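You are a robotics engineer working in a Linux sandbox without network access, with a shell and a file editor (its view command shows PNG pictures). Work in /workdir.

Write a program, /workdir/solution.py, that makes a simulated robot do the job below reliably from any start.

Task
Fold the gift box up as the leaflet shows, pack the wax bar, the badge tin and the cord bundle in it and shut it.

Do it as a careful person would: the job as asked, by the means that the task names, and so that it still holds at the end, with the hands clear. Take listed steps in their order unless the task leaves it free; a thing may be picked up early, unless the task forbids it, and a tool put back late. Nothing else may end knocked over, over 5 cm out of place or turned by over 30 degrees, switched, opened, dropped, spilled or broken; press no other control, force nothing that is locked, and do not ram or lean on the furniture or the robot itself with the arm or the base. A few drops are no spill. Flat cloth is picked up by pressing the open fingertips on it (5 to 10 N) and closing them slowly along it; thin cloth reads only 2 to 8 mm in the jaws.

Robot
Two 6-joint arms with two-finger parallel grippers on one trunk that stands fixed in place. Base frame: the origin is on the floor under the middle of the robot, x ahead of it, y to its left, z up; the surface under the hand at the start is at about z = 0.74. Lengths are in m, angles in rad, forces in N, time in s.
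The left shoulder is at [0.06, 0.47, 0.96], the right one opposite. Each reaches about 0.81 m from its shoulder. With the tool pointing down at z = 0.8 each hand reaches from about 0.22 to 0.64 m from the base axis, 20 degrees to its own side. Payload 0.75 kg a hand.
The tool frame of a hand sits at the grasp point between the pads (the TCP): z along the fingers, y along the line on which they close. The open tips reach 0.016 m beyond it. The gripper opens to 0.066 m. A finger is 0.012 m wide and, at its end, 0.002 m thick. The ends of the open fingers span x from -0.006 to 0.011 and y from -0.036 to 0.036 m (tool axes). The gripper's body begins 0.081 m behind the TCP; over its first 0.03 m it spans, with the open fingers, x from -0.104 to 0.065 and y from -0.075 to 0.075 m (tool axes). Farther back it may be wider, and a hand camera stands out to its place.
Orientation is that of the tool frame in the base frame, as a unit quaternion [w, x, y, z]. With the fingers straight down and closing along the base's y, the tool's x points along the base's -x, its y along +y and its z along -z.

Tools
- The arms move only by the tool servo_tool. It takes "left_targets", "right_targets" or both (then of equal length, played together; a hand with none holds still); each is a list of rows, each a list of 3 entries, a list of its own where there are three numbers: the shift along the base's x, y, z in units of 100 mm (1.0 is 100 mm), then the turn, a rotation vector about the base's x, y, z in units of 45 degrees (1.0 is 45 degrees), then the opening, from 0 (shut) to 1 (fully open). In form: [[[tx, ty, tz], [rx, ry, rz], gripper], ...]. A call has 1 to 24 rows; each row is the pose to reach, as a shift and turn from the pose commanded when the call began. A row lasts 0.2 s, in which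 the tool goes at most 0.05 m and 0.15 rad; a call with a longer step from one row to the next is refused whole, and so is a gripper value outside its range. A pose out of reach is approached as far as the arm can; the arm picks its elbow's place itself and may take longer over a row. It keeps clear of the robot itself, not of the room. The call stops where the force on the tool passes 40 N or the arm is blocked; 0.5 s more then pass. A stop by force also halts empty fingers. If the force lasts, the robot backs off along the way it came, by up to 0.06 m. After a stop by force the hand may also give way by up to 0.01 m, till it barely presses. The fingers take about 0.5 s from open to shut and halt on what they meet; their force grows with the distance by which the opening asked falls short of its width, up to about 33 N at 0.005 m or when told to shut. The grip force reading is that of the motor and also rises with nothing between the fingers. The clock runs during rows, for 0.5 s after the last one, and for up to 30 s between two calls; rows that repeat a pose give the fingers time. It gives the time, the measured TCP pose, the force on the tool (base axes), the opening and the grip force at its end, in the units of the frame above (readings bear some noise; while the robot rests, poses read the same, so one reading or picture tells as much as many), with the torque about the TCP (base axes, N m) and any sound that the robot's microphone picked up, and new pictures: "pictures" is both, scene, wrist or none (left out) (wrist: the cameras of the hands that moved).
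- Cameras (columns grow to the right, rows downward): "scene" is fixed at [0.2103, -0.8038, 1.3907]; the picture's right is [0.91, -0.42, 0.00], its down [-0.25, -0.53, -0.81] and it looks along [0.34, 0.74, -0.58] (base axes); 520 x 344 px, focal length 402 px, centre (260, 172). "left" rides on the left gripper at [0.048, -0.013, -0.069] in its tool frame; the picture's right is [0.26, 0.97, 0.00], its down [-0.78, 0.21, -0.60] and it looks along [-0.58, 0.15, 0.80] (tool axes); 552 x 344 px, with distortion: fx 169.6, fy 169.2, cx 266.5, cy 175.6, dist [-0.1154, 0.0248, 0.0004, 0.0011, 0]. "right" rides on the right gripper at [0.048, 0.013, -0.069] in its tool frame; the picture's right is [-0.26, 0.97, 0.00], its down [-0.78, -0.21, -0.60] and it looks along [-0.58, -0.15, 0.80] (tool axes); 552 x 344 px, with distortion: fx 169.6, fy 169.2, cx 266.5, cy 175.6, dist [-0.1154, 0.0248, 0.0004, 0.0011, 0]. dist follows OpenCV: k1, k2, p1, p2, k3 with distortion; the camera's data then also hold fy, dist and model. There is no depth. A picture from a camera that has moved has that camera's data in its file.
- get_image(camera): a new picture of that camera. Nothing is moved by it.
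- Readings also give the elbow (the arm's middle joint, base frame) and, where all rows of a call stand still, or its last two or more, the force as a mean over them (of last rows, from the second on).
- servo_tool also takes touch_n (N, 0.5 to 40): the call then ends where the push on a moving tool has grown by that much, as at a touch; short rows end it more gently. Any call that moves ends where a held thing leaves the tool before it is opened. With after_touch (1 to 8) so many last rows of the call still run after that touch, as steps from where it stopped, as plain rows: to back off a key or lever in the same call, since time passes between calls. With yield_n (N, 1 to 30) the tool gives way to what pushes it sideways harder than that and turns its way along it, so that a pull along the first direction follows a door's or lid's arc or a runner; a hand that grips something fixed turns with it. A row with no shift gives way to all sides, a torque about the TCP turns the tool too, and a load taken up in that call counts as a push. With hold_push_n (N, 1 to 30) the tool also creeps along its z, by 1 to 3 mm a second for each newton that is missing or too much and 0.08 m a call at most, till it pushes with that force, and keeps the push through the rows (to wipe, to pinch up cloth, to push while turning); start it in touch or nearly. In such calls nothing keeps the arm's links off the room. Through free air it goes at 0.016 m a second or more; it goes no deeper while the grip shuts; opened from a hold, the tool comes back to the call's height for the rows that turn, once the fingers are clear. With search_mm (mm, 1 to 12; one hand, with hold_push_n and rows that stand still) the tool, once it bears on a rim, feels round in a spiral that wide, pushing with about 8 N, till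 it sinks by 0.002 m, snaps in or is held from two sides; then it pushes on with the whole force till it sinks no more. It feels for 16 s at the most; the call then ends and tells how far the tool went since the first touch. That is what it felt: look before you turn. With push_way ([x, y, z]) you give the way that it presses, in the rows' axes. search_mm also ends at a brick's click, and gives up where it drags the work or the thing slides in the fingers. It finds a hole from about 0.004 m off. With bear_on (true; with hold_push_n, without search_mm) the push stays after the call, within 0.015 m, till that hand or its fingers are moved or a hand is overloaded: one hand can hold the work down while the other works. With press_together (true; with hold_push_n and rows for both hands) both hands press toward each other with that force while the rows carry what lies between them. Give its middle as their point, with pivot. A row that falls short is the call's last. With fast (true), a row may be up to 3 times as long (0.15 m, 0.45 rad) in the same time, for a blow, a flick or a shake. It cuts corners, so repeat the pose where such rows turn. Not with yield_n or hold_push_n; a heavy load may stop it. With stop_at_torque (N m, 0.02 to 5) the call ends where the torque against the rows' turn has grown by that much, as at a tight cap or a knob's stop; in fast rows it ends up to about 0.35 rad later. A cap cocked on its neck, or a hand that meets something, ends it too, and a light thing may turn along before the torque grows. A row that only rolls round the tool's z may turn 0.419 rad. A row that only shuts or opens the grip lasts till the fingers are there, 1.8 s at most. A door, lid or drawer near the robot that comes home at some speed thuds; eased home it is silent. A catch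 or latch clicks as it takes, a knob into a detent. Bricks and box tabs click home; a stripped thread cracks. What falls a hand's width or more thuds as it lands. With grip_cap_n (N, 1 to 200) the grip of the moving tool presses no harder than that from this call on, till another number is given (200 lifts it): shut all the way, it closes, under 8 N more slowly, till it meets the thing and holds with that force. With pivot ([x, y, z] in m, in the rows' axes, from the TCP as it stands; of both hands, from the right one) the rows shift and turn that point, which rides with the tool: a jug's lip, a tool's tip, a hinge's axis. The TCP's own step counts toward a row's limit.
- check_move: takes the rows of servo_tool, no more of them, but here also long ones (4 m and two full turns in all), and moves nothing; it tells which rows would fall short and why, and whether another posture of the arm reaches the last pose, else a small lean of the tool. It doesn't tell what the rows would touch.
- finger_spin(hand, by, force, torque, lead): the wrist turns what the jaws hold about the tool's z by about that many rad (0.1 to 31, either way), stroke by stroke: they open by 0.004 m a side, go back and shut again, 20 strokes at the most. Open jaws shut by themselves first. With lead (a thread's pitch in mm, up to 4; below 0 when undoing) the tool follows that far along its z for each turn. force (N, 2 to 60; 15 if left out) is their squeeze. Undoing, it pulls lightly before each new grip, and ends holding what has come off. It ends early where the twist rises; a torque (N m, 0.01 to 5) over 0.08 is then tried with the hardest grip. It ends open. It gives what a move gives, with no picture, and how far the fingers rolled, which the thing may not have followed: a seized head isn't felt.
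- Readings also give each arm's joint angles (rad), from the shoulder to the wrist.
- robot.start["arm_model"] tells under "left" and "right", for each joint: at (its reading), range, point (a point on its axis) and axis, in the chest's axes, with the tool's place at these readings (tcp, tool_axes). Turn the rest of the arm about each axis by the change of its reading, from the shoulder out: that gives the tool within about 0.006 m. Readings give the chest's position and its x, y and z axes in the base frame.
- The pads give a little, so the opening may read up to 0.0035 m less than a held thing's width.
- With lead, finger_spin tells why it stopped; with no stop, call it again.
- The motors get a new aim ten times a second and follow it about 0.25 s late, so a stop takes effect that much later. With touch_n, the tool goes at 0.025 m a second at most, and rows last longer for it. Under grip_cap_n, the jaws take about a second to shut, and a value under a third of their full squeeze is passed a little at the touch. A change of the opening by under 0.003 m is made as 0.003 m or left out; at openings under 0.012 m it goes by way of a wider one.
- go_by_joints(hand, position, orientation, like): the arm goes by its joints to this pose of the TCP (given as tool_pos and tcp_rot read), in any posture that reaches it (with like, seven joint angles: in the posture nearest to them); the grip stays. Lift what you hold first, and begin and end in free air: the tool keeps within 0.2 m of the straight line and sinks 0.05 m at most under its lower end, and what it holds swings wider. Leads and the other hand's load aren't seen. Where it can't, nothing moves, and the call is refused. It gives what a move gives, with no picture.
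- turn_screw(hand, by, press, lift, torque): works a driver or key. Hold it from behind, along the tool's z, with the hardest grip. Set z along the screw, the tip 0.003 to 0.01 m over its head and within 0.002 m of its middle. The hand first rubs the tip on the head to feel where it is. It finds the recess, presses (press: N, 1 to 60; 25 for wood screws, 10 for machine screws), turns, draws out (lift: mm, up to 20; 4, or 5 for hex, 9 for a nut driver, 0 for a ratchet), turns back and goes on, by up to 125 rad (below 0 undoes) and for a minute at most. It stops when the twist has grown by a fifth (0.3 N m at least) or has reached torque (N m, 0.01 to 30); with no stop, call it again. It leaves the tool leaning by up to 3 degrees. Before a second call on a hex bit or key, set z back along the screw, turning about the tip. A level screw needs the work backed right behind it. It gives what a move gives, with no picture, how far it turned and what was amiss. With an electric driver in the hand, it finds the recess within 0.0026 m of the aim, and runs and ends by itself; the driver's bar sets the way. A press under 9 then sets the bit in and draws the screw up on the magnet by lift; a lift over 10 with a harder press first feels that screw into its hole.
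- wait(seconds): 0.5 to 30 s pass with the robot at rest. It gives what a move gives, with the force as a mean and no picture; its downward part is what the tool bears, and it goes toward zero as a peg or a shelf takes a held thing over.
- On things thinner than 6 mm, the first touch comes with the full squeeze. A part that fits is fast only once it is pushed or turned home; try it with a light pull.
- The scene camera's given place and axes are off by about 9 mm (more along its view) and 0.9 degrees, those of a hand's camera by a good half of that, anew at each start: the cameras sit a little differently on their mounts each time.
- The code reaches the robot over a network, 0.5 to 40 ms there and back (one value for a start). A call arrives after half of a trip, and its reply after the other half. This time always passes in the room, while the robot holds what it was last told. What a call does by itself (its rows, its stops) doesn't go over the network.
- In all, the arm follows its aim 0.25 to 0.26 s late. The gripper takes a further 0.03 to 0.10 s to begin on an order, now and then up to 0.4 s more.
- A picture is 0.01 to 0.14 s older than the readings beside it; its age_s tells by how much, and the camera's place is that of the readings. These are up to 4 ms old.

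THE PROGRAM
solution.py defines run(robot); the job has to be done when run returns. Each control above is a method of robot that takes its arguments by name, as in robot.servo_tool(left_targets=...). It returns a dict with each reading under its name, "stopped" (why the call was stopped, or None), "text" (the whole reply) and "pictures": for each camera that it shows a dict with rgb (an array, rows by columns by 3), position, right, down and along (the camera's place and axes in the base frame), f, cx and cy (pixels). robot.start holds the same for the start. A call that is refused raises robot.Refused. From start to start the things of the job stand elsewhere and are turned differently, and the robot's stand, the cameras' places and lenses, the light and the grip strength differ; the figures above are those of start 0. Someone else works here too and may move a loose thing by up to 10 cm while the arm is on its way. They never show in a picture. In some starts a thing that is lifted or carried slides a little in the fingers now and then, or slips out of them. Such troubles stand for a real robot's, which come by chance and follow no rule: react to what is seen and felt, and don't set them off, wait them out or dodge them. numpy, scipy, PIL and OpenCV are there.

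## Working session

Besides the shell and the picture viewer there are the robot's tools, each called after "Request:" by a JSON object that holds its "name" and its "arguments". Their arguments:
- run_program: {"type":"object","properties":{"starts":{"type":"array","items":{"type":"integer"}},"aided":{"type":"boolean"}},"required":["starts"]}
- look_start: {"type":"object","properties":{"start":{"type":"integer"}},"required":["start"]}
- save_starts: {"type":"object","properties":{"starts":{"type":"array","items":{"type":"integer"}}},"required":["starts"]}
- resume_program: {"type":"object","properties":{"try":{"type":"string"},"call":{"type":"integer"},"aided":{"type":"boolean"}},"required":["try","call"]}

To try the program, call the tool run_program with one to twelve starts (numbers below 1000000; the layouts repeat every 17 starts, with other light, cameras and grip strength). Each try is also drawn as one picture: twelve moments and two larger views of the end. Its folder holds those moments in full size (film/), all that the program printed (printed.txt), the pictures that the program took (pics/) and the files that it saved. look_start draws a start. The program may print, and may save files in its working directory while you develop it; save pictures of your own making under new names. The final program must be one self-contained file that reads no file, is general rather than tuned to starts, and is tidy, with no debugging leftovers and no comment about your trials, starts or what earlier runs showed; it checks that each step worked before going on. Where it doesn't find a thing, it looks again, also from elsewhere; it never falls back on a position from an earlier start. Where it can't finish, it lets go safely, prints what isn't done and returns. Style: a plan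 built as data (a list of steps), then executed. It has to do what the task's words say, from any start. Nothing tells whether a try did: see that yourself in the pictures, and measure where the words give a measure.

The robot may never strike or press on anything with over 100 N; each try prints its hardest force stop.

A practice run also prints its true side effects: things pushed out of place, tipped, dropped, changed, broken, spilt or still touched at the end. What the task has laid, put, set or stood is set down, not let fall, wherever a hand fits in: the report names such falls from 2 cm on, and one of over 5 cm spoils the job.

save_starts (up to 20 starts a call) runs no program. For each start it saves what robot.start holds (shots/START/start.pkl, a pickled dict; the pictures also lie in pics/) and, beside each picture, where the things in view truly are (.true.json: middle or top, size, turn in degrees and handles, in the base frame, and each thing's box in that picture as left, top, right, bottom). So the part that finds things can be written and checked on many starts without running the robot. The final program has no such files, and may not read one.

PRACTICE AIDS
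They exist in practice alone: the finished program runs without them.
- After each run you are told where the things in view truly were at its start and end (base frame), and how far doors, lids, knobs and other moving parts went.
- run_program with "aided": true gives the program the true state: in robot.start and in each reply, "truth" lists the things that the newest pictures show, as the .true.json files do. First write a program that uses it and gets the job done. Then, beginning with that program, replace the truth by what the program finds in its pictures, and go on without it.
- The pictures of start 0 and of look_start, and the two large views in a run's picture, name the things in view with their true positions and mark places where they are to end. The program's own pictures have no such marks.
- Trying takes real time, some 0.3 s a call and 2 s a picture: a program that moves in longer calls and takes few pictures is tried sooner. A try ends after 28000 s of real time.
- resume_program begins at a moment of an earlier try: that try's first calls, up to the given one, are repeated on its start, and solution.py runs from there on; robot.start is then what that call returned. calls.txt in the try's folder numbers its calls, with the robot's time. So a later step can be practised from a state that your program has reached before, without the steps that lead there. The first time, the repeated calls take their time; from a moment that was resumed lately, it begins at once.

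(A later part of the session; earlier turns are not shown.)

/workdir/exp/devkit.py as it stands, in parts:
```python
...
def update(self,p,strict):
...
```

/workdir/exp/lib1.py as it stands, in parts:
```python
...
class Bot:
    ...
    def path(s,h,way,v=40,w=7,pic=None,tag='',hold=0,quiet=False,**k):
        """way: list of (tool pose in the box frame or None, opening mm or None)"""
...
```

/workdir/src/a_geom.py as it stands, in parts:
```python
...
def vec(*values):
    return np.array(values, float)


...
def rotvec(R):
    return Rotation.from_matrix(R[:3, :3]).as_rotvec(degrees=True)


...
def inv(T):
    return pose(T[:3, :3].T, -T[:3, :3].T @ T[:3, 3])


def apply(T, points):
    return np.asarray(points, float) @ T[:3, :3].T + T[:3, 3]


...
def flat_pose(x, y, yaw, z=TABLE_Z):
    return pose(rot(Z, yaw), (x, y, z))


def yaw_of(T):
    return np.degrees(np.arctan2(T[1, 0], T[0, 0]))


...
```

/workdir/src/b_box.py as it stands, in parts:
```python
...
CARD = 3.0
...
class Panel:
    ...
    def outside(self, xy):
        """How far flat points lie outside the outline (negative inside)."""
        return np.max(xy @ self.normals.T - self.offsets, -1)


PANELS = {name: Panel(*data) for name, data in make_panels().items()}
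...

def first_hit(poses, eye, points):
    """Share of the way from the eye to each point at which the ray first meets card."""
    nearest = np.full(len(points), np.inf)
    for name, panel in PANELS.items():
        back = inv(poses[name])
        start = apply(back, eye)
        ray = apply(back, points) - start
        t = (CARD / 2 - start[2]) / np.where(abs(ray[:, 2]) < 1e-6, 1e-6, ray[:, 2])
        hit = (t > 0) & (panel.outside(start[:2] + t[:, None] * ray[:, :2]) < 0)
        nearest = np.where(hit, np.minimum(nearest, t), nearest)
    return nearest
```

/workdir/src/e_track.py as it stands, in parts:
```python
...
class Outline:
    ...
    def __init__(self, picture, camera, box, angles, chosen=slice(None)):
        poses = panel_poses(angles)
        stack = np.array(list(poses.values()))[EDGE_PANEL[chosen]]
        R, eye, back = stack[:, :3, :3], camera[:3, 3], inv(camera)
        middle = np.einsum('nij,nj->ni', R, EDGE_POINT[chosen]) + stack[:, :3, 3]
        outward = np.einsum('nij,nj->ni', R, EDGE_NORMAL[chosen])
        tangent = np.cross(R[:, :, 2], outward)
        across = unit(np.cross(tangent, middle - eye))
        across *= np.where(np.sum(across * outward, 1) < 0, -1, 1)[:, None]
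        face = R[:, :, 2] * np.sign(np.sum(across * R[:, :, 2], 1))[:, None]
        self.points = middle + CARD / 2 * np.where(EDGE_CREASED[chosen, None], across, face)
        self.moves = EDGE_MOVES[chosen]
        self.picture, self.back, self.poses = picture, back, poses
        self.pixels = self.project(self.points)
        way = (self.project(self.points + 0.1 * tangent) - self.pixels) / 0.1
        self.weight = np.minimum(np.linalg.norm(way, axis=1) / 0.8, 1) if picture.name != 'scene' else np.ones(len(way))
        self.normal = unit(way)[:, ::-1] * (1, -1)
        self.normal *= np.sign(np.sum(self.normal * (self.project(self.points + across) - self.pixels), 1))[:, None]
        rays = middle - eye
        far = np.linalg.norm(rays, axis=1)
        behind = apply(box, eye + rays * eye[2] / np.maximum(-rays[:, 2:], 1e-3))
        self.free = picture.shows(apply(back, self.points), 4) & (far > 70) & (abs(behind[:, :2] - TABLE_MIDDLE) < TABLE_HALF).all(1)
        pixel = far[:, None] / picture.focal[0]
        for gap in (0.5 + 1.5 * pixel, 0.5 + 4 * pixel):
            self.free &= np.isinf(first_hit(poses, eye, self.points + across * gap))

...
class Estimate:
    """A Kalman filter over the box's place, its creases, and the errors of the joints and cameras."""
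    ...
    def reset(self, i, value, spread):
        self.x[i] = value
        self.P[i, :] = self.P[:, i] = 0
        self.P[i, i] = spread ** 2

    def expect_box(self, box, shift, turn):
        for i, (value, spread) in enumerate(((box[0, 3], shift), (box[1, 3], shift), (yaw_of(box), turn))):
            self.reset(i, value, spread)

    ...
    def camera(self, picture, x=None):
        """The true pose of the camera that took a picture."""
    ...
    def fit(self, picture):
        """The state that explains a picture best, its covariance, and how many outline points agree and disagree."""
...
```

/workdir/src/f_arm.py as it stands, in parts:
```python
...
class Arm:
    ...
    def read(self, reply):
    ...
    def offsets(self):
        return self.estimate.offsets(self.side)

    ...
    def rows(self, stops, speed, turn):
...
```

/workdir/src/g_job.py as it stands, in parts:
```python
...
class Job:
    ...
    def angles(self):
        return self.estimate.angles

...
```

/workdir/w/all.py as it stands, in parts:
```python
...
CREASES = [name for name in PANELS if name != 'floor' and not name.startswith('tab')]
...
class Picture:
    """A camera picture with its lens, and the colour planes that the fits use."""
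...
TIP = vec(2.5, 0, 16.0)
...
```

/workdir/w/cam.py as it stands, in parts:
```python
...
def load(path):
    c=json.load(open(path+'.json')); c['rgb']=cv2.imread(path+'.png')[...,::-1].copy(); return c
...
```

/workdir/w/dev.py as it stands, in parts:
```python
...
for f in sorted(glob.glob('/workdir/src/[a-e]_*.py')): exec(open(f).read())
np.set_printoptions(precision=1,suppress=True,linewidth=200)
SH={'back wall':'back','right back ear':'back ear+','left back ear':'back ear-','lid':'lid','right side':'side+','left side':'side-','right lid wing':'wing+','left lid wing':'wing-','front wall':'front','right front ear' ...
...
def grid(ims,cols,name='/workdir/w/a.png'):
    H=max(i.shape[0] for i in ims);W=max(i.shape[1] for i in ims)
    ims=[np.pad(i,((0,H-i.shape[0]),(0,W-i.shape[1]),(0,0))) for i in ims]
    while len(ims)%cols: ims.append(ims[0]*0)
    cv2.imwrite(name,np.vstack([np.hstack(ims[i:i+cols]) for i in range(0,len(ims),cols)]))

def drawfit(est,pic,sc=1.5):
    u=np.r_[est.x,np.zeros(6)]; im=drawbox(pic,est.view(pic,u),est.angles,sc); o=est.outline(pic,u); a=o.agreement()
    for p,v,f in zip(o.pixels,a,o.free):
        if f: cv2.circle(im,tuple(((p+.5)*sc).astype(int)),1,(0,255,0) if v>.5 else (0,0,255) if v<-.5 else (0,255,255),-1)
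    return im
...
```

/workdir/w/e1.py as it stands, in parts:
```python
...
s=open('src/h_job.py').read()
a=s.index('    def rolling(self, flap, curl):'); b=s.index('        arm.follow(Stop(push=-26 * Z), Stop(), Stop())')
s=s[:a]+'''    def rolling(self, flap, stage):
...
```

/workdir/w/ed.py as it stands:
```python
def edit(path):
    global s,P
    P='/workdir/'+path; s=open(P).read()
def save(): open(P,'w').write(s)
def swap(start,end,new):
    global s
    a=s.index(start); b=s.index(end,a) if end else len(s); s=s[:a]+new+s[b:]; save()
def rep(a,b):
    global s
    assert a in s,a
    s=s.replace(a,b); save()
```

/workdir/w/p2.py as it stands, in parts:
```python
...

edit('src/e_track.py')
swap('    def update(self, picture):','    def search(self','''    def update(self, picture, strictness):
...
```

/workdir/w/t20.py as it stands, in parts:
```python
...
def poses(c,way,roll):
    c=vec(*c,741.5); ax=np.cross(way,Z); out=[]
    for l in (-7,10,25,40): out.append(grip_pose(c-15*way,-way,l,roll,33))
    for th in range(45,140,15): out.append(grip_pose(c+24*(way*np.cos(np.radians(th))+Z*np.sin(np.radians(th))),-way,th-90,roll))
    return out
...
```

```bash
cd /workdir && sed -n '30,80p' w/dev.py | cut -c1-260; cat > w/rel.py <<'Q'
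# rel.py RUNDIR from to : relative pose error of the hand to the box after each wrist look; true joint offsets
exec(open('/workdir/w/dev.py').read())
d='/workdir/runs/'+sys.argv[1]; log=pickle.load(open(d+'/log.pkl','rb'))
for e in log:
    if e['name']=='scene' or not int(sys.argv[2])<=e['n']<=int(sys.argv[3]): continue
    pic=Picture(e['name'],dict(e['data'],rgb=cv2.imread(d+'/'+e['file'])[...,::-1].copy()),e['joints'])
    est=Estimate(e['mounts']); est.x,est.P=e['x'].copy(),e['P'].copy()
    def rel(est): return inv(est.box)@est.camera(pic)@inv(est.mounts[pic.name])
    A=rel(est); off=est.offsets(pic.name).copy()
    t=Estimate(e['mounts']); t.x=e['x'].copy(); t.P=np.diag(np.r_[.1,.1,.1,.1,[1,1,1,3,3,3]*2,[.01]*18,[.2]*len(CREASES)]**2)
    t.x[:4]=(*e['Bt'][:2,3],yaw_of(e['Bt']),740); t.x[22:34]=0
    for i,c in enumerate(CREASES): t.x[34+i]=e['ang'].get(c,0)
    t.JITTER=vec(.01,.01,.01,.01,.01,.01)
    f=t.fit(pic); t.x=f[0]; f=t.fit(pic); t.x=f[0]
    B=rel(t)
    print(e['n'],pic.name[0],f'{f[2]:.0f}/{f[3]:.0f}','q',np.round(e['joints']).astype(int),'tip',np.round(apply(B,TIP)).astype(int),'err',apply(A,TIP)-apply(B,TIP),'rot',rotvec(A@inv(B)),'off',t.offsets(pic.name),'est',off)
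Q
python3 w/rel.py 053_start1 0 235
```

```text
    H=max(i.shape[0] for i in ims);W=max(i.shape[1] for i in ims)
    ims=[np.pad(i,((0,H-i.shape[0]),(0,W-i.shape[1]),(0,0))) for i in ims]
    while len(ims)%cols: ims.append(ims[0]*0)
    cv2.imwrite(name,np.vstack([np.hstack(ims[i:i+cols]) for i in range(0,len(ims),cols)]))

def drawfit(est,pic,sc=1.5):
    u=np.r_[est.x,np.zeros(6)]; im=drawbox(pic,est.view(pic,u),est.angles,sc); o=est.outline(pic,u); a=o.agreement()
    for p,v,f in zip(o.pixels,a,o.free):
        if f: cv2.circle(im,tuple(((p+.5)*sc).astype(int)),1,(0,255,0) if v>.5 else (0,0,255) if v<-.5 else (0,255,255),-1)
    return im
def readq(r,h):
    q=np.degrees(np.delete(r[h+'_joint angles'],2)); T=tool_at(h,q); T[:3,3]=1e3*vec(*r[h+'_tool_pos']); return joints_for(h,T,q)

def loadlog(n):
    d=rundir(n); log=pickle.load(open(d+'/log.pkl','rb'))
    for e in log:
        e['pic']=Picture(e['name'],dict(e['data'],rgb=cv2.imread(d+'/'+e['file'])[...,::-1].copy()),e['joints'])
    return log
def estimate_of(e,before=False):
    est=Estimate(e['mounts']); est.x,est.P=(e['x0'].copy(),e['P0'].copy()) if before else (e['x'].copy(),e['P'].copy()); return est
2 r 95/1 q [40  6 80  0 95 40] tip [ 168 -102  316] err [-0.4 -0.   0.6] rot [-0.  -0.1  0. ] off [-0.2 -0.   0.5  0.4  0.1 -0.4] est [-0.   0.1  0.2  0.4  0.5 -0.2]
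2 l 19/41 q [54 26 72  0 84 53] tip [  65 -432  211] err [34.5 24.8 -4.2] rot [ 3.8 -6.5 -8. ] off [-1.9  0.2  0.2 -9.5  1.3  9.1] est [-0.1  0.3  0.1 -2.1 -0.3  2. ]
5 r 135/5 q [21 40 73 -1 66 21] tip [-2 -1 76] err [ 0.3  0.6 -0.2] rot [-0.1  0.1  0. ] off [-0.3  0.4 -0.7  0.6  1.2 -0.3] est [-0.  -0.1  0.2  0.6  0.8 -0.3]
10 r 135/7 q [30 28 95  0 57 30] tip [ 2 -3 74] err [ 0.6  0.6 -0.2] rot [-0.1  0.2  0.1] off [-0.3  0.4 -0.7  0.6  1.4  0.3] est [-0.  -0.1  0.2  0.7  0.8 -0.2]
12 r 131/6 q [30 28 96 -1 55 30] tip [ 0  0 72] err [ 0.3  0.4 -0.1] rot [-0.1  0.1  0. ] off [-0.3  0.3 -0.5  0.5  1.2  0.4] est [-0.  -0.1  0.1  0.7  0.8 -0.2]
17 r 131/3 q [ 12  20 109  -1  50  11] tip [ 5 11 77] err [0.4 0.6 0.1] rot [-0.1  0.1  0. ] off [-0.1  0.4 -0.7  0.4  1.2  0.1] est [-0.  -0.1  0.1  0.6  0.8 -0.1]
19 r 133/6 q [ 13  21 109  -1  50  13] tip [-1 -1 73] err [ 0.   0.3 -0. ] rot [-0.  0. -0.] off [-0.2  0.3 -0.5  0.5  1.1 -0.1] est [-0.  -0.1  0.1  0.6  0.8 -0.2]
24 r 128/1 q [ -5  20 110  -1  50  -6] tip [11 27 77] err [ 0.   0.1 -0.1] rot [-0.1 -0.  -0. ] off [ 0.1  0.2 -0.3  0.5  0.9  0.4] est [-0.1 -0.1  0.1  0.6  0.8 -0.1]
26 r 103/2 q [ -7   7 128   0  44  64] tip [83  0 81] err [ 0.4  0.1 -0.3] rot [0.1 0.2 0. ] off [ 0.3  0.5 -0.7  0.5  1.4  0.5] est [-0.1 -0.1  0.1  0.6  1.  -0.2]
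28 r 87/0 q [ -9  16 136   3  23  58] tip [97  1 10] err [-0.  -0.5 -0.1] rot [0.1 0.  0. ] off [ 0.2  0.3 -0.6  0.2  1.3  0.7] est [-0.1 -0.1  0.1  0.6  1.  -0.2]
50 r 98/2 q [ -7   7 128  -1  43  64] tip [88  0 80] err [-0.1 -0.7  0. ] rot [ 0.1 -0.  -0. ] off [ 0.2  0.5 -0.6  0.5  1.2  0.7] est [-0.1 -0.1  0.1  0.6  1.  -0.2]
52 r 80/0 q [ -8  16 132  -1  31  63] tip [98  0 23] err [-0.  -0.2 -0. ] rot [0.1 0.  0. ] off [ 0.3  0.4 -0.7  0.3  1.4  0.9] est [-0.1 -0.1  0.1  0.6  1.  -0.2]
75 r 136/1 q [ 3  5 99 -1 76  3] tip [ 13 -28 229] err [-1.6 -0.3  0.6] rot [ 0.1 -0.5 -0. ] off [-0.4 -0.2  0.4  0.9  0.1  0.1] est [-0.1 -0.1  0.1  0.8  1.  -0.3]
77 r 97/2 q [ -6   8 127  -1  44  64] tip [83 -1 80] err [ 0.4 -0.1 -0.2] rot [0.2 0.1 0. ] off [ 0.2  0.5 -0.7  0.6  1.3  0.9] est [-0.1 -0.1  0.1  0.8  1.  -0.3]
87 r 102/2 q [  0  22 105  -1  52  71] tip [-13  -2  81] err [ 0.  -0.  -0.4] rot [ 0.2 -0.   0.1] off [-0.1  0.4 -0.8  0.7  1.4  0.2] est [-0.1 -0.1  0.1  0.8  1.  -0.3]
101 r 109/1 q [  0  22 105  -1  52  71] tip [ 3  1 79] err [-0.4  0.3 -0.5] rot [ 0.2 -0.1 -0. ] off [-0.1  0.4 -0.8  0.8  1.3 -0.5] est [-0.1 -0.1  0.2  0.8  1.  -0.3]
103 r 93/13 q [ -4  12 122  -1  46  68] tip [78  8 66] err [-4.7 -9.1 13.1] rot [-0.8 -3.7  0.7] off [-1.8  1.   2.4  1.3 -5.8 -1.2] est [-0.1  0.   0.1  0.6  1.2 -0.3]
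108 r 95/3 q [ 15   2 134   0  42 105] tip [73 -3 83] err [-3.  -0.  -1.4] rot [ 0.4 -0.2 -0.5] off [-0.2  0.6 -0.9  0.9  1.5  0.1] est [-0.1  0.1  0.   0.8  1.2 -0.3]
110 r 99/9 q [ 15   2 136  -1  41 104] tip [81  8 69] err [-5.2 -8.3 11. ] rot [-0.4 -3.3  0.3] off [-0.3  1.   2.4 -1.9 -4.7  3.3] est [-0.1  0.1  0.   0.8  1.4 -0.3]
115 r 93/4 q [ 27  -1 138  -1  41 126] tip [75 -1 85] err [-4.3  0.3 -2.2] rot [ 0.6 -0.3 -0.8] off [-0.6  0.7 -1.   1.1  1.6 -0.7] est [-0.2  0.1 -0.   1.   1.4 -0.2]
117 r 114/5 q [ 28  -1 139  -1  40 126] tip [84  6 74] err [-4.  -5.5  6.9] rot [ 0.  -2.3 -0.1] off [ 0.1  1.1  1.2 -1.7 -2.2  2.7] est [-0.2  0.2 -0.   1.   1.4 -0.3]
122 r 91/4 q [ 37   2 136  -1  41 145] tip [77  2 81] err [-4.4 -4.8 -1.8] rot [ 0.8 -0.4 -0.7] off [-0.8  0.3 -0.4  0.9  1.2 -0.8] est [-0.2  0.2 -0.   1.   1.4 -0.3]
125 r 87/1 q [ 18  19 110  -1  50 -55] tip [-80   6  83] err [-2.9 -4.5 -3.4] rot [ 0.1 -0.8 -0.3] off [-0.6 -0.1  0.1  0.9  0.7 -0.6] est [-0.2  0.2  0.1  1.   1.4 -0.3]
127 r 83/1 q [ 16  31 106   2  45 -59] tip [-92   4  14] err [-1.9 -3.5 -4.4] rot [-0.7 -0.6  0.3] off [-0.3 -0.1 -0.4  0.3  1.6  0.6] est [-0.2  0.1  0.1  1.   1.4 -0.5]
143 r 80/1 q [ 18  19 109  -1  50 -54] tip [-91   2  83] err [-1.9 -4.  -3.7] rot [-0.  -0.8  0.1] off [-0.4 -0.2  0.1  0.8  0.6 -0.3] est [-0.2  0.1  0.1  1.   1.3 -0.5]
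145 r 84/1 q [ 16  30 108   2  44 -58] tip [-94   5  14] err [-1.3 -3.2 -4.4] rot [-0.7 -0.5  0.3] off [-0.2  0.  -0.6  0.4  1.8  0.4] est [-0.3  0.1  0.1  1.1  1.3 -0.6]
163 r 82/2 q [ 19  18 111  -1  50 -54] tip [-90   2  84] err [-1.4 -3.4 -3.4] rot [-0.1 -0.6  0.1] off [-0.5 -0.2  0.1  1.   0.7 -1. ] est [-0.3  0.1  0.1  1.1  1.2 -0.6]
165 r 81/0 q [ 17  29 109   2  43 -57] tip [-97   2  16] err [-1.1 -2.7 -4.4] rot [-0.7 -0.5  0.3] off [-0.2  0.  -0.7  0.4  1.8 -0. ] est [-0.3  0.1  0.2  1.1  1.3 -0.6]
185 r 78/1 q [ 19  17 112  -1  49 -53] tip [-97   0  83] err [-1.7 -2.4 -3.3] rot [-0.3 -0.8  0.2] off [-0.5 -0.1  0.   0.6  0.7 -0.4] est [-0.3  0.1  0.1  1.1  1.2 -0.6]
187 r 80/1 q [ 19  25 114  -1  39 -52] tip [-97   2  24] err [-1.4 -1.9 -4. ] rot [-0.7 -0.4  0.4] off [-0.4  0.  -0.6  0.4  1.7  0.2] est [-0.3  0.   0.2  1.1  1.2 -0.6]
201 r 79/1 q [ 20  15 115  -1  48 -51] tip [-93   2  83] err [-1.7 -2.  -3.2] rot [-0.3 -0.7  0.2] off [-0.3 -0.1 -0.1  0.7  0.8 -0.3] est [-0.3  0.   0.1  1.1  1.2 -0.7]
203 r 79/0 q [ 20  24 116  -1  38 -51] tip [-97   1  24] err [-1.3 -1.6 -3.5] rot [-0.7 -0.4  0.4] off [-0.3  0.1 -0.6  0.5  1.6  0.1] est [-0.4  0.   0.1  1.2  1.2 -0.7]
216 r 80/2 q [ 21  14 117  -1  47 -50] tip [-93   1  84] err [-1.6 -2.2 -2.9] rot [-0.3 -0.7  0.1] off [-0.4 -0.2  0.   0.7  0.6 -0.7] est [-0.4  0.   0.1  1.1  1.1 -0.7]
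218 r 82/2 q [ 21  23 119  -1  37 -50] tip [-95   2  22] err [-1.3 -1.2 -3.4] rot [-0.8 -0.3  0.4] off [-0.3  0.1 -0.7  0.5  1.7 -0.1] est [-0.4 -0.   0.1  1.2  1.1 -0.7]
228 r 81/1 q [ 22  13 119  -1  47 -48] tip [-90   4  83] err [-1.3 -0.6 -2.6] rot [-0.5 -0.5  0.2] off [-0.5 -0.1 -0.   0.7  0.9 -0.6] est [-0.4 -0.   0.1  1.1  1.1 -0.7]
230 r 81/1 q [ 22  23 120  -1  37 -48] tip [-94   1  22] err [-1.3 -0.4 -3. ] rot [-0.8 -0.4  0.4] off [-0.3 -0.1 -0.3  0.4  1.4  0. ] est [-0.4 -0.1  0.1  1.1  1.1 -0.7]
```

```bash
cd /workdir && cat > w/rel2.py <<'Q'
exec(open('/workdir/w/dev.py').read())
d='/workdir/runs/'+sys.argv[1]; log=pickle.load(open(d+'/log.pkl','rb')); ims=[]
for e in log:
    if e['name']=='scene' or str(e['n']) not in sys.argv[2:]: continue
    pic=Picture(e['name'],dict(e['data'],rgb=cv2.imread(d+'/'+e['file'])[...,::-1].copy()),e['joints'])
    est=Estimate(e['mounts']); est.x,est.P=e['x'].copy(),e['P'].copy()
    print(e['n'],'z',e['x0'][3].round(1),e['x'][3].round(1),'cam',e['x0'][28:34],e['x'][28:34],'sd',np.sqrt(np.diag(e['P0']))[[0,1,2,3,*range(10,16),*range(28,34)]].round(2).tolist())
    ims.append(drawfit(est,pic,1.7))
grid(ims,1)
Q
python3 w/rel2.py 053_start1 101 103
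```

```text
101 z 740.4 740.4 cam [ 0.1 -0.2 -0.   0.   0.   0. ] [ 0.1 -0.2 -0.   0.   0.   0. ] sd [9.04, 9.04, 3.01, 1.04, 0.26, 0.24, 0.29, 0.26, 0.32, 0.58, 0.15, 0.14, 0.39, 0.29, 0.29, 0.3]
103 z 740.4 740.4 cam [ 0.1 -0.2 -0.   0.   0.   0. ] [ 0.1 -0.3 -0.   0.1  0.   0. ] sd [1.99, 2.5, 0.53, 1.03, 0.26, 0.23, 0.29, 0.25, 0.33, 0.59, 0.15, 0.13, 0.39, 0.29, 0.29, 0.3]
```

View /workdir/w/a.png

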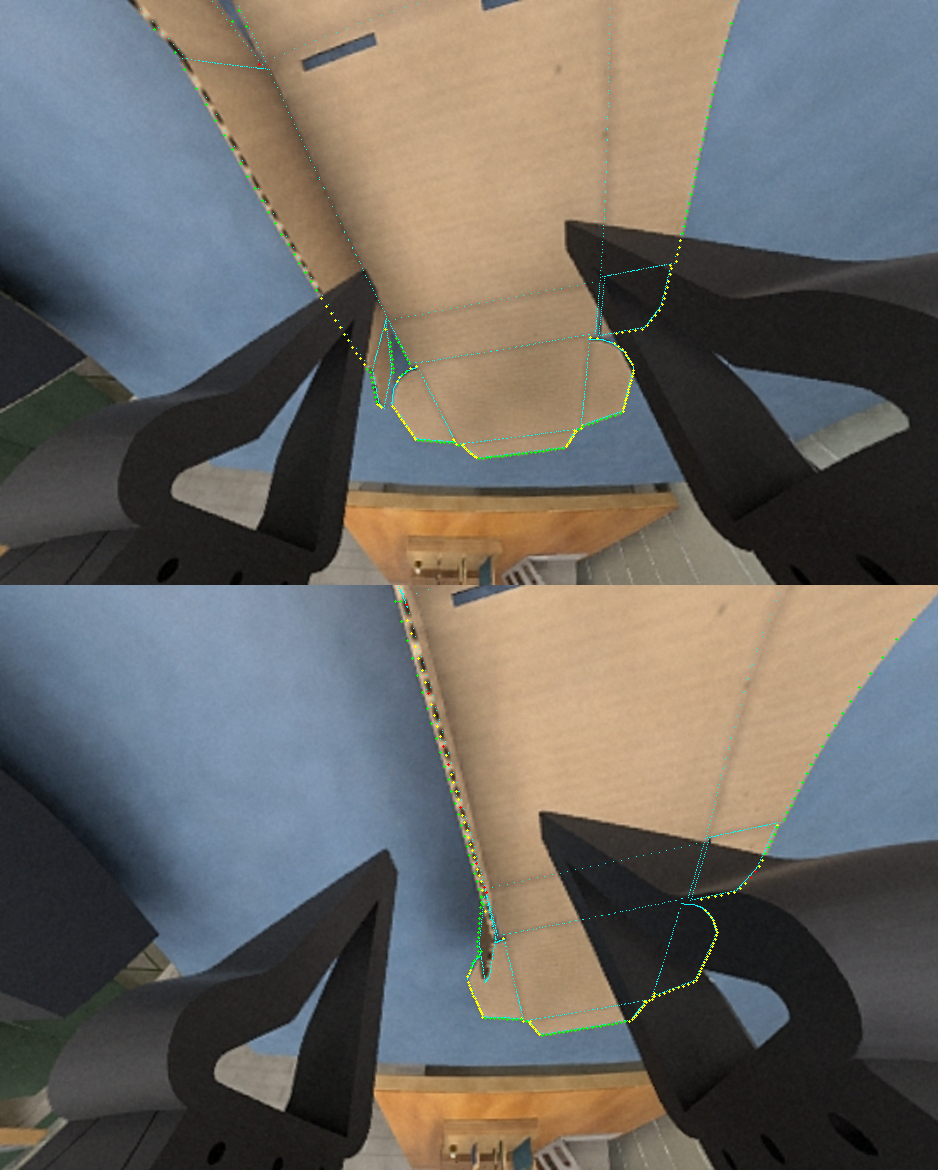

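```bash
cd /workdir && python3 w/rel2.py 053_start1 101 103 108 110 115 117 122 125 127 143 165 187 230 | cut -c1-150; cat src/a_geom.py | sed -n 1,30p
```

```text
101 z 740.4 740.4 cam [ 0.1 -0.2 -0.   0.   0.   0. ] [ 0.1 -0.2 -0.   0.   0.   0. ] sd [9.04, 9.04, 3.01, 1.04, 0.26, 0.24, 0.29, 0.26, 0.32, 0.58, 
103 z 740.4 740.4 cam [ 0.1 -0.2 -0.   0.   0.   0. ] [ 0.1 -0.3 -0.   0.1  0.   0. ] sd [1.99, 2.5, 0.53, 1.03, 0.26, 0.23, 0.29, 0.25, 0.33, 0.59, 0
108 z 740.5 740.7 cam [ 0.1 -0.3 -0.   0.1  0.   0. ] [ 0.1 -0.4 -0.   0.1  0.   0. ] sd [2.41, 2.63, 0.38, 1.03, 0.26, 0.23, 0.29, 0.26, 0.33, 0.59, 
110 z 740.7 740.9 cam [ 0.1 -0.4 -0.   0.1  0.   0. ] [ 0.1 -0.4 -0.   0.2  0.1  0. ] sd [1.71, 2.17, 0.44, 1.0, 0.26, 0.23, 0.29, 0.26, 0.32, 0.56, 0
115 z 740.9 741.2 cam [ 0.1 -0.4 -0.   0.2  0.   0. ] [ 0.1 -0.5 -0.   0.2  0.1  0. ] sd [2.49, 2.49, 0.37, 0.99, 0.25, 0.23, 0.28, 0.26, 0.32, 0.56, 
117 z 741.2 741.1 cam [ 0.1 -0.5 -0.   0.2  0.1  0. ] [ 0.1 -0.5 -0.   0.2  0.1  0. ] sd [1.63, 2.05, 0.42, 0.97, 0.25, 0.23, 0.28, 0.26, 0.31, 0.55, 
122 z 741.2 741.2 cam [ 0.1 -0.5 -0.   0.2  0.1  0. ] [ 0.1 -0.5 -0.   0.2  0.1  0. ] sd [2.56, 2.36, 0.36, 0.97, 0.25, 0.23, 0.28, 0.27, 0.32, 0.56, 
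125 z 741.2 741.1 cam [ 0.1 -0.5 -0.   0.2  0.1  0. ] [ 0.1 -0.5 -0.   0.2  0.3  0. ] sd [1.65, 1.99, 0.41, 0.96, 0.25, 0.23, 0.28, 0.27, 0.31, 0.55, 
127 z 741.1 741.2 cam [ 0.1 -0.5 -0.   0.2  0.3  0. ] [ 0.1 -0.5 -0.1  0.2  0.3  0. ] sd [1.68, 2.0, 0.45, 0.95, 0.25, 0.22, 0.27, 0.23, 0.28, 0.55, 0
143 z 741.2 741.2 cam [ 0.1 -0.5 -0.1  0.2  0.3  0. ] [ 0.1 -0.5 -0.1  0.2  0.3  0. ] sd [9.04, 9.04, 3.01, 0.94, 0.25, 0.21, 0.27, 0.23, 0.29, 0.54, 
165 z 741.2 741.3 cam [ 0.1 -0.5 -0.1  0.2  0.3  0. ] [ 0.1 -0.5 -0.1  0.2  0.3  0. ] sd [2.18, 2.57, 0.55, 0.94, 0.25, 0.21, 0.27, 0.27, 0.31, 0.57, 
187 z 741.3 741.3 cam [ 0.1 -0.5 -0.1  0.2  0.3  0. ] [ 0.1 -0.5 -0.1  0.2  0.3  0. ] sd [2.21, 2.76, 0.58, 0.94, 0.25, 0.21, 0.28, 0.29, 0.32, 0.59, 
230 z 741.4 741.4 cam [ 0.1 -0.5 -0.1  0.3  0.3  0. ] [ 0.1 -0.5 -0.1  0.3  0.3  0. ] sd [2.32, 2.77, 0.64, 0.92, 0.25, 0.21, 0.28, 0.32, 0.33, 0.64, 
import re
from collections import namedtuple
from contextlib import suppress

import cv2
import numpy as np
from scipy.linalg import block_diag
from scipy.ndimage import map_coordinates
from scipy.spatial.transform import Rotation

# ---------------------------------------------------------------- geometry
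# Lengths are in mm and angles in degrees; poses are 4 x 4 matrices.

TABLE_Z, TABLE_MIDDLE, TABLE_HALF = 740.0, (480, -230), (370, 640)
X, Y, Z = np.eye(3)
NOUGHT = np.zeros(3)


def vec(*values):
    return np.array(values, float)


def cosd(angle):
    return np.cos(np.radians(angle))


def sind(angle):
    return np.sin(np.radians(angle))
```

```bash
cd /workdir && cat > w/t60.py <<'Q'
exec(open('/workdir/w/dev.py').read())
d='/workdir/runs/053_start1'; log=pickle.load(open(d+'/log.pkl','rb'))
e=[e for e in log if e['n']==103][0]
pic=Picture(e['name'],dict(e['data'],rgb=cv2.imread(d+'/'+e['file'])[...,::-1].copy()),e['joints'])
sl=(slice(20,120),slice(225,285))
ims=[pic.rgb[sl][...,::-1],*[np.dstack([np.clip(v[sl],0,255)]*3).astype(np.uint8) for v in (pic.card*255,pic.table*255,pic.bluish*2+100)]]
cv2.imwrite('w/a.png',cv2.resize(np.hstack(ims),None,fx=5,fy=5,interpolation=cv2.INTER_NEAREST))
for r in (50,54,58,62): print(r,pic.bluish[r,240:260].round().astype(int),pic.value[r,240:260].astype(int))
Q
python3 w/t60.py
```

```text
50 [55 55 54 48 36 26 11  0 -7 -9 -8 -6 -6 -6 -5 -5 -6 -5 -5 -5] [114 114 111 107 109 151 170 158 132 119 130 150 159 159 158 149 134 129 131 135]
54 [57 56 56 54 48 36 25 12  2 -4 -6 -6 -6 -6 -6 -5 -5 -7 -6 -4] [117 114 112 109 103 101 143 186 202 193 177 163 157 158 160 161 153 132 124 126]
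58 [56 56 56 55 54 48 37 26 15  3 -4 -9 -8 -1 -1 -4 -4 -4 -6 -6] [115 114 114 114 111 104 101 133 166 155 114  79  85 136 162 164 158 148 136 130]
62 [ 56  56  56  56  55  53  48  38  27  18   4  -6 -11 -12  -7  -5  -6  -6  -6  -6] [116 115 115 114 112 108 103  99 125 168 159 126 102 103 135 157 159 154 144 134]
```

View /workdir/w/a.png

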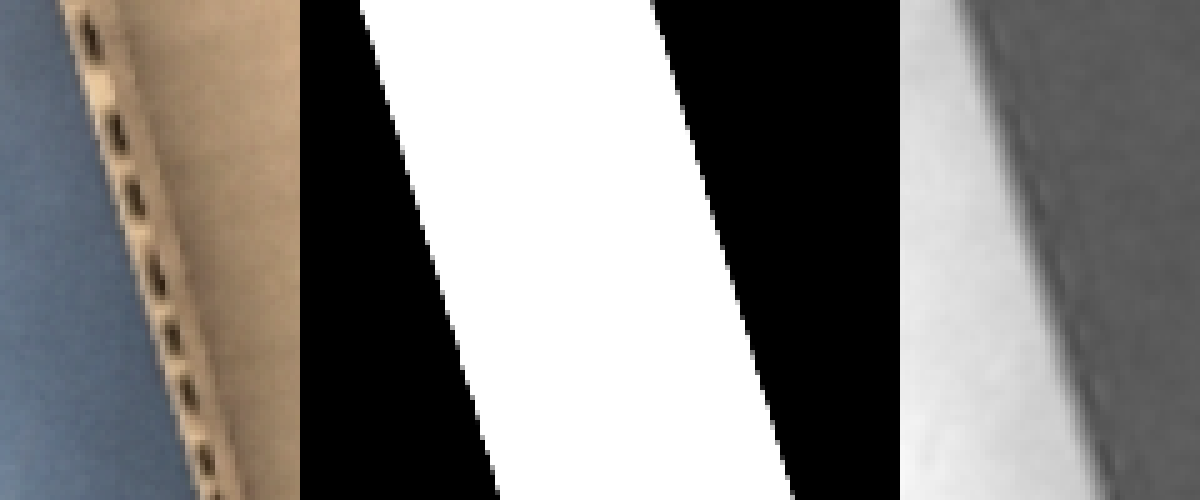

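```bash
cd /workdir && grep -n first_hit src/*.py w/*.py | cut -c1-140; mkdir -p old/src_059 && cp src/*.py old/src_059/ && python3 - <<'Q'
exec(open('w/ed.py').read())
edit('src/b_box.py')
swap('def first_hit',None,'''def covered(poses, eye, points):
    """Which rays from the eye through these points meet card."""
    met = np.zeros(len(points), bool)
    for name, panel in PANELS.items():
        back = inv(poses[name])
        start = apply(back, eye)
        ray = apply(back, points) - start
        for face in (0, CARD):
            t = (face - start[2]) / np.where(abs(ray[:, 2]) < 1e-6, 1e-6, ray[:, 2])
            met |= (t > 0) & (panel.outside(start[:2] + t[:, None] * ray[:, :2]) < 0)
    return met


''')
edit('src/e_track.py')
rep("self.free &= np.isinf(first_hit(poses, eye, self.points + across * gap))","self.free[self.free] = ~covered(poses, eye, (self.points + across * gap)[self.free])")
edit('w/dev.py')
rep("np.set_printoptions(","""def first_hit(poses, eye, points):
    nearest = np.full(len(points), np.inf)
    for name, panel in PANELS.items():
        back = inv(poses[name]); start = apply(back, eye); ray = apply(back, points) - start
        t = (CARD / 2 - start[2]) / np.where(abs(ray[:, 2]) < 1e-6, 1e-6, ray[:, 2])
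        hit = (t > 0) & (panel.outside(start[:2] + t[:, None] * ray[:, :2]) < 0)
        nearest = np.where(hit, np.minimum(nearest, t), nearest)
    return nearest
np.set_printoptions(""")
Q
cat src/e_zitems.py; tail -c 100 old/src_059/b_box.py | od -c | tail -3;  python3 w/rel.py 053_start1 100 126 | cut -c1-120
```

```text
src/b_box.py:109:def first_hit(poses, eye, points):
src/e_track.py:30:            self.free &= np.isinf(first_hit(poses, eye, self.points + across * gap))
w/all.py:197:def first_hit(poses, eye, points):
w/all.py:429:            self.free &= np.isinf(first_hit(poses, eye, self.points + across * gap))
w/dev.py:24:        vis=first_hit(P,cam[:3,3],pts)>.97; q=apply(inv(cam),pts); uv=pic.project(q)


# ---------------------------------------------------------------- the things to pack

def corners(xs, ys, zs):
    return [(x, y, z) for x in xs for y in ys for z in zs]


def ring(count):
    angles = np.arange(count) * 2 * np.pi / count
    return np.c_[np.cos(angles), np.sin(angles)]


class Item:
    """A thing to pack, known by a colour; `hull` spans its part of that colour, with x along its length."""

    def __init__(self, name, length, width, hull, shows):
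        self.name, self.length, self.width, self.hull, self.shows = name, length, width, np.array(hull, float), shows
        self.symmetry = 180 if length > width else 30

    def grips(self, place, step=None):
        return [place @ pose(rot(Z, turn)) @ grip_pose((0, 0, 4), Y) for turn in range(0, 360, step or self.symmetry)]

    def patch(self, picture, camera):
        """The pixels of the largest patch of this colour on the table, or None."""
        red, _, blue = np.moveaxis(np.log(picture.colour / picture.colour[..., 1:2]), -1, 0)
        cast = np.median((blue - red)[picture.table > 0.9]) if picture.table.max() > 0.9 else 0.35
        mask = self.shows(red, blue, cast) & (picture.value > 45)
        pixels = np.argwhere(cv2.morphologyEx(mask.astype(np.uint8), cv2.MORPH_OPEN, np.ones((2, 2))))[:, ::-1] - 0.5
        if len(pixels) < 12:
            return None
        rays = picture.rays(pixels) @ camera[:3, :3].T
        depth = (TABLE_Z + 15 - camera[2, 3]) / np.minimum(rays[:, 2], -1e-3)
        spots = (camera[:3, 3] + depth[:, None] * rays)[:, :2]
        on_table = np.all((spots > (170, -650)) & (spots < (800, 450)), 1)
        area = on_table * (depth / picture.focal[0]) ** 2
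        some = spots[::len(spots) // 200 + 1]
        near = np.linalg.norm(some[:, None] - spots, axis=2) < self.length
        chosen = near[np.argmax(near @ area)] & on_table
        if area[chosen].sum() < 150 or chosen.sum() < 12:
            return None
        return pixels[chosen], spots[chosen].mean(0)

    def locate(self, picture, camera, floor=TABLE_Z):
        """The thing's pose from one picture and by how many mm its outline misses."""
        patch = self.patch(picture, camera)
        if patch is None:
            return None, np.inf
        pixels, middle = patch
        ways = ring(24).T
        reach = np.max(pixels @ ways, 0) + 0.4
        pixel = np.linalg.norm(camera[:3, 3] - (*middle, floor)) / picture.focal[0]

        def residual(x):
            return np.max(picture.project(apply(inv(camera) @ flat_pose(*x, floor), self.hull)) @ ways, 0) - reach
        starts = [vec(*middle, yaw) for yaw in (0, 45, 90, 135)]
        fits = [gauss_newton(residual, x, x, vec(50, 50, 90), 6, 3.0)[0] for x in starts]
        best = min(fits, key=lambda x: np.abs(residual(x)).mean())
        return flat_pose(*best, floor), np.abs(residual(best)).mean() * pixel


BAR = Item('wax bar', 85, 40, corners((-42.5, 42.5), (-20, 20), (0, 19)),
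           lambda red, blue, cast: (red > 0.02) & (blue > 0.22))
TIN = Item('badge tin', 50, 50, [(*(25 * way), z) for way in ring(24) for z in (12, 19)],
           lambda red, blue, cast: (red < -0.1) & (blue - red > cast + 0.14))
CORD = Item('cord bundle', 80, 45, corners((-28, 28), (-22.5, 22.5), (6, 12)) + corners((-28, 28), (-17, 17), (1, 17)),
            lambda red, blue, cast: red > 0.45)
ITEMS = (BAR, TIN, CORD)
0000120               r   e   t   u   r   n       n   e   a   r   e   s
0000140   t  \n  \n  \n
0000144
101 r 106/-0 q [  0  22 105  -1  52  71] tip [ 3  1 79] err [-0.4  0.3 -0.6] rot [ 0.2 -0.1 -0. ] off [-0.1  0.4 -0.8  0
103 r 90/3 q [ -4  12 122  -1  46  68] tip [76 -2 81] err [-3.1  1.1 -1.6] rot [ 0.2 -0.2 -0.6] off [ 0.2  0.5 -0.8  0.7
108 r 93/3 q [ 15   2 134   0  42 105] tip [73 -3 83] err [-3.   0.3 -1.4] rot [ 0.4 -0.2 -0.5] off [-0.1  0.6 -0.9  0.9
110 r 90/3 q [ 15   2 136  -1  41 104] tip [80  0 82] err [-4.1 -0.5 -1.8] rot [ 0.5 -0.4 -0.7] off [-0.1  0.7 -1.   0.9
115 r 92/3 q [ 27  -1 138  -1  41 126] tip [75 -1 84] err [-4.4  0.3 -2.2] rot [ 0.6 -0.3 -0.7] off [-0.6  0.7 -1.   1. 
117 r 89/3 q [ 28  -1 139  -1  40 126] tip [84  1 83] err [-3.3 -0.9 -2.2] rot [ 0.7 -0.3 -0.6] off [-0.6  0.7 -1.   1.1
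122 r 90/3 q [ 37   2 136  -1  41 145] tip [77  0 81] err [-4.2 -3.5 -2.7] rot [ 0.8 -0.2 -0.8] off [-0.9  0.4 -0.8  1.2
125 r 87/1 q [ 18  19 110  -1  50 -55] tip [-80   6  83] err [-2.9 -4.5 -3.4] rot [ 0.1 -0.8 -0.3] off [-0.6 -0.1  0.1  
```

```bash
cd /workdir && cat > w/replay.py <<'Q'
# replay.py RUNDIR... : replay logged looks with filter variants; error of the hand relative to the box
exec(open('/workdir/w/dev.py').read())
exec(open('/workdir/w/variants.py').read())
def rel(est,pic): return inv(est.box)@est.camera(pic)@inv(est.mounts[pic.name])
for name in sys.argv[1:]:
    d='/workdir/runs/'+name; log=pickle.load(open(d+'/log.pkl','rb'))
    cache=d+'/ref.pkl'; ref=pickle.load(open(cache,'rb')) if os.path.exists(cache) else {}
    ests={k:V(log[0]['mounts']) for k,V in VARIANTS.items()}; rows=[]; prev=None
    for k,e in enumerate(log):
        if e['n']>LAST: break
        pic=Picture(e['name'],dict(e['data'],rgb=cv2.imread(d+'/'+e['file'])[...,::-1].copy()),e['joints'])
        if np.array_equal(e['x0'],e['x']) and np.array_equal(e['P0'],e['P']): continue
        twin=prev is not None and np.array_equal(prev['x'],e['x']) and np.array_equal(prev['x0'],e['x0'])
        refind=twin or (k+1<len(log) and np.array_equal(log[k+1]['x'],e['x']) and np.array_equal(log[k+1]['x0'],e['x0']))
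        for est in ests.values():
            if not twin:
                if prev is not None and e['P0'][4,4]>prev['P'][4,4]+1e-6: est.loosen()
                for i in [0,1,2,*range(34,len(est.x))]:
                    was=prev is None or prev['P'][i,i]+(.8**2 if i<3 else .3**2)+1e-4<e['P0'][i,i] or abs(prev['x'][i]-e['x0'][i])>1e-6 or (e['P0'][i,i]<.0101 and prev['P'][i,i]>.0101)
                    if was: est.reset(i,e['x0'][i]+(est.x[i]-prev['x'][i] if i<3 and prev else 0),np.sqrt(e['P0'][i,i]))
                    if was and i>=34 and e['P0'][i,i]<.0101 and abs(e['x0'][i])>50: est.locked=(*est.locked,CREASES[i-34])
                    if refind and i>=34 and abs(e['x'][i]-e['x0'][i])>4: est.reset(i,e['x'][i],3)
                if refind: est.expect_box(flat_pose(*e['x'][:4]),15,5)
            est.update(pic,2)
        prev=e
        if e['name']=='scene': continue
        if k not in ref:
            t=Estimate(e['mounts']); t.x=e['x'].copy(); t.P=np.diag(np.r_[.1,.1,.1,.1,[1,1,1,3,3,3]*2,[.01]*18,[.2]*len(CREASES)]**2)
            t.x[:4]=(*e['Bt'][:2,3],yaw_of(e['Bt']),740); t.x[22:34]=0
            for i,c in enumerate(CREASES): t.x[34+i]=e['ang'].get(c,0)
            t.JITTER=vec(.01,.01,.01,.01,.01,.01)
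            for _ in range(2): f=t.fit(pic); t.x=f[0]
            ref[k]=(rel(t,pic),f[2],f[3])
        B,good,bad=ref[k]
        if good<40 or bad>8: continue
        old=Estimate(e['mounts']); old.x=e['x']
        rows.append([np.r_[e['n'],apply(rel(s,pic),TIP)-apply(B,TIP),rotvec(rel(s,pic)@inv(B)),max(abs(a-e['ang'].get(c,0)) for c,a in s.angles.items() if 'ear' not in c and c not in('rim','inner'))] for s in [old,*ests.values()]])
    pickle.dump(ref,open(cache,'wb')); rows=np.array(rows); pickle.dump(rows,open(d+'/replay.pkl','wb'))
    for j,k in enumerate(['logged',*ests]):
        r=rows[:,j,1:]; print(name,f'{k:8s}',len(r),'rms',np.sqrt((r**2).mean(0)),'mean z',r[:,2].mean().round(1),'p95',np.percentile(abs(r),95,axis=0),flush=True)
Q
cat > w/variants.py <<'Q'
LAST=9999
class Looser(Estimate):
    def loosen(self):
        joints = [0.03, 0.04, 0.04, 0.12, 0.12, 0.12]
        creases = [1.0 * (name in self.loose) for name in CREASES]
        self.P += np.diag(np.r_[0.8, 0.8, 0.25, 0, joints, joints, np.zeros(18), creases] ** 2)
VARIANTS={'new':Estimate,'looser':Looser}
Q
time (timeout 560 python3 w/replay.py 053_start1 053_start10 > w/r1.txt 2>&1 & timeout 560 python3 w/replay.py 053_start0 053_start8 053_start11 > w/r2.txt 2>&1; wait); cat w/r1.txt w/r2.txt
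```

```text
053_start1 logged   127 rms [1.3 1.6 2.  0.5 0.5 0.3 2.6] mean z -1.5 p95 [2.7 3.5 3.4 0.8 0.9 0.5 4.4]
053_start1 new      127 rms [1.  1.2 1.8 0.5 0.5 0.2 2. ] mean z -1.2 p95 [1.8 2.6 3.5 1.  1.  0.5 3.6]
053_start1 looser   127 rms [0.9 1.1 1.8 0.5 0.5 0.2 2. ] mean z -1.1 p95 [1.8 2.  3.5 0.9 0.9 0.5 3.6]
053_start10 logged   114 rms [1.7 2.8 1.1 0.2 0.6 0.2 5.5] mean z -0.3 p95 [ 2.2  3.2  2.5  0.5  1.2  0.5 18. ]
053_start10 new      114 rms [1.9 3.  1.1 0.2 0.6 0.2 5.4] mean z -0.3 p95 [ 2.2  3.3  2.6  0.5  1.2  0.4 17.3]
053_start10 looser   114 rms [1.9 2.9 1.1 0.2 0.6 0.2 5.3] mean z -0.2 p95 [ 2.2  3.3  2.6  0.5  1.2  0.4 17.3]
053_start0 logged   100 rms [0.9 1.1 1.  0.2 0.5 0.1 1.5] mean z -0.4 p95 [1.5 2.6 2.  0.4 0.9 0.3 3.7]
053_start0 new      100 rms [0.9 1.1 1.  0.2 0.5 0.1 1.4] mean z -0.3 p95 [1.5 2.5 2.  0.4 0.9 0.3 2.7]
053_start0 looser   100 rms [1.  1.1 1.  0.2 0.5 0.1 1.4] mean z -0.4 p95 [1.5 2.5 2.  0.4 1.  0.3 2.7]
053_start8 logged   94 rms [1.4 0.7 1.2 0.3 0.4 0.3 2.9] mean z -0.6 p95 [3.4 1.7 2.4 0.7 0.9 0.6 5. ]
053_start8 new      94 rms [1.1 0.6 0.8 0.3 0.4 0.3 2.3] mean z -0.2 p95 [1.9 1.4 1.4 0.4 0.9 0.4 3.9]
053_start8 looser   94 rms [0.9 0.7 0.8 0.2 0.4 0.2 1.8] mean z -0.2 p95 [1.5 1.4 1.6 0.5 0.9 0.3 2.4]
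053_start11 logged   122 rms [1.6 2.4 1.2 0.7 0.6 0.2 9.3] mean z -0.4 p95 [ 2.7  2.6  2.4  0.9  0.8  0.4 26.3]
053_start11 new      122 rms [1.3 2.2 1.3 0.7 0.6 0.2 8.9] mean z -0.2 p95 [ 2.2  2.3  2.2  0.7  0.8  0.4 26.5]
053_start11 looser   122 rms [1.3 2.2 1.3 0.7 0.6 0.2 8.9] mean z -0.2 p95 [ 2.1  2.3  2.2  0.7  0.9  0.3 26.5]
real	6m47.415s
user	13m28.664s
sys	0m0.656s
```

```bash
cd /workdir && python3 - <<'Q'
import pickle,numpy as np
np.set_printoptions(precision=1,suppress=True,linewidth=200)
r=pickle.load(open('runs/053_start1/replay.pkl','rb'))
for x in r[10:120:3]: print(int(x[0,0]),x[0,1:],x[2,1:])
Q
```

```text
52 [-0.  -0.2 -0.1  0.1  0.1  0.   0.1] [-0.  -0.  -0.1  0.1  0.1  0.   0.1]
87 [ 0.   0.  -0.5  0.2 -0.1  0.1  0.8] [-0.   0.  -0.4  0.2 -0.1  0.1  0.8]
108 [-3.   0.3 -1.4  0.4 -0.2 -0.5  3.9] [ 0.1  1.2 -0.7  0.2  0.1 -0.1  0.8]
117 [-3.3 -0.9 -2.2  0.7 -0.3 -0.6  5. ] [ 0.7  1.5 -1.   0.2  0.1 -0.   0.8]
127 [-2.  -3.5 -4.6 -0.7 -0.7  0.3  4.3] [-0.8 -0.2 -2.3 -0.7 -0.2  0.3  0.8]
163 [-1.4 -3.4 -3.4 -0.1 -0.6  0.1  4.2] [-0.1 -0.2 -0.8  0.  -0.3 -0.   2.1]
187 [-1.4 -1.8 -3.9 -0.7 -0.4  0.4  3.6] [-0.4  1.  -1.6 -0.6  0.   0.3  1.2]
216 [-1.6 -2.2 -2.9 -0.3 -0.7  0.2  3.2] [-0.5  0.4 -0.5 -0.1 -0.3  0.   1. ]
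230 [-1.2 -0.4 -3.  -0.8 -0.3  0.4  2.7] [-0.4  1.3 -1.2 -0.6 -0.   0.2  0.8]
252 [-1.1 -1.   0.9  0.2 -0.8 -0.   2.1] [-1.4 -0.7  1.5  0.1 -0.9 -0.   1. ]
268 [-0.8 -0.6 -1.9 -0.2 -0.3  0.1  2.1] [-0.6 -0.3 -1.1 -0.1 -0.3  0.   1.3]
281 [-1.  -0.8 -2.4 -0.6 -0.2  0.3  1.7] [-0.6  0.4 -1.6 -0.5 -0.   0.3  0.9]
306 [-0.5 -0.5 -1.1 -0.2 -0.2  0.1  1.5] [-0.1  0.7 -0.2 -0.1 -0.1  0.   1.1]
323 [-0.8 -0.  -2.2 -0.8 -0.1  0.3  1.3] [-0.5  1.3 -1.5 -0.8  0.1  0.3  1.1]
344 [-1.8  0.2  0.8  0.  -0.6  0.1  1.4] [-1.6  0.3  1.2 -0.  -0.7  0.1  0.9]
376 [-2.4  0.4 -0.  -0.1 -0.5  0.   1. ] [-2.6  1.1  0.5 -0.2 -0.6  0.   1.1]
385 [-1.4  0.4  0.6  0.1 -0.6  0.1  1.1] [-1.3  0.6  0.7  0.  -0.6  0.1  0.7]
402 [ 0.1 -1.6 -1.4 -0.1  0.1  0.1  1.4] [ 0.2 -1.6 -1.4 -0.1  0.2  0.1  1.3]
411 [-0.9 -3.5 -1.9 -0.1 -0.5  0.1  2.2] [-0.8 -2.5 -1.7 -0.1 -0.5  0.1  0.8]
458 [-0.1 -1.4 -0.9  0.   0.1 -0.   1.1] [ 0.3 -1.1 -0.4  0.1  0.1 -0.1  0.7]
519 [-1.3 -0.4 -1.7  0.4 -0.3  0.2  1.1] [-1.1  0.2 -1.4  0.2 -0.3  0.1  1.3]
532 [ 0.1 -0.1 -1.5 -0.3  0.2 -0.   1.6] [ 0.1 -0.1 -1.4 -0.1  0.3 -0.   1.6]
550 [ 0.9 -0.4 -0.   0.1  0.5 -0.1  0.9] [ 0.9 -0.1  0.1  0.   0.4 -0.   0.8]
580 [ 0.2  0.2  0.1 -0.5  0.1 -0.2  1.2] [ 0.3  0.2  0.1 -0.5  0.2 -0.2  1.4]
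599 [-1.8  0.2  1.9  0.3 -1.3  0.   1.2] [-1.7  0.3  1.9  0.3 -1.2  0.   1.2]
614 [ 0.1  0.  -0.6 -0.1 -0.   0.   0.9] [ 0.2  0.  -0.5 -0.1  0.   0.   1. ]
668 [-0.2 -2.2 -0.8  0.5 -0.1  0.1  2.6] [-0.4 -2.  -0.7  0.4 -0.2  0.1  2.6]
737 [-1.7  1.  -1.   0.6 -0.9  0.3  1.5] [-1.7  0.3 -1.   0.6 -0.9  0.3  2.9]
830 [-1.8  0.8 -1.9  0.7 -1.   0.5  3.3] [-1.9  0.1 -1.9  0.7 -0.9  0.5  3.7]
923 [-1.4  0.7 -2.4  0.6 -0.8  0.4  3.8] [-1.4  0.2 -2.5  0.7 -0.7  0.3  3.5]
1000 [-1.4  1.1 -2.5  0.7 -0.9  0.4  3.6] [-1.5  0.2 -2.8  0.9 -0.9  0.4  3.6]
1093 [-1.7  1.4 -2.5  0.7 -1.   0.5  3. ] [-1.6  0.8 -3.   0.9 -1.   0.5  2.9]
1184 [-0.6  1.8 -2.9  0.5 -0.4  0.3  2.8] [-0.8  0.5 -3.5  0.8 -0.4  0.3  2.9]
1231 [-1.1  1.1 -2.7  0.6 -0.6  0.3  3.4] [-1.2  0.2 -3.3  0.9 -0.7  0.3  3.1]
1322 [-1.1  1.9 -2.8  0.6 -0.7  0.5  2.7] [-1.3  0.7 -3.6  1.  -0.7  0.5  3.1]
1415 [-0.9  1.4 -2.9  0.7 -0.5  0.4  2.6] [-1.   0.8 -3.6  1.  -0.5  0.4  2.9]
1460 [ 0.4 -1.2  0.   0.7  0.   0.1  4.2] [ 0.4 -1.7  0.1  0.8 -0.   0.1  3.1]
```

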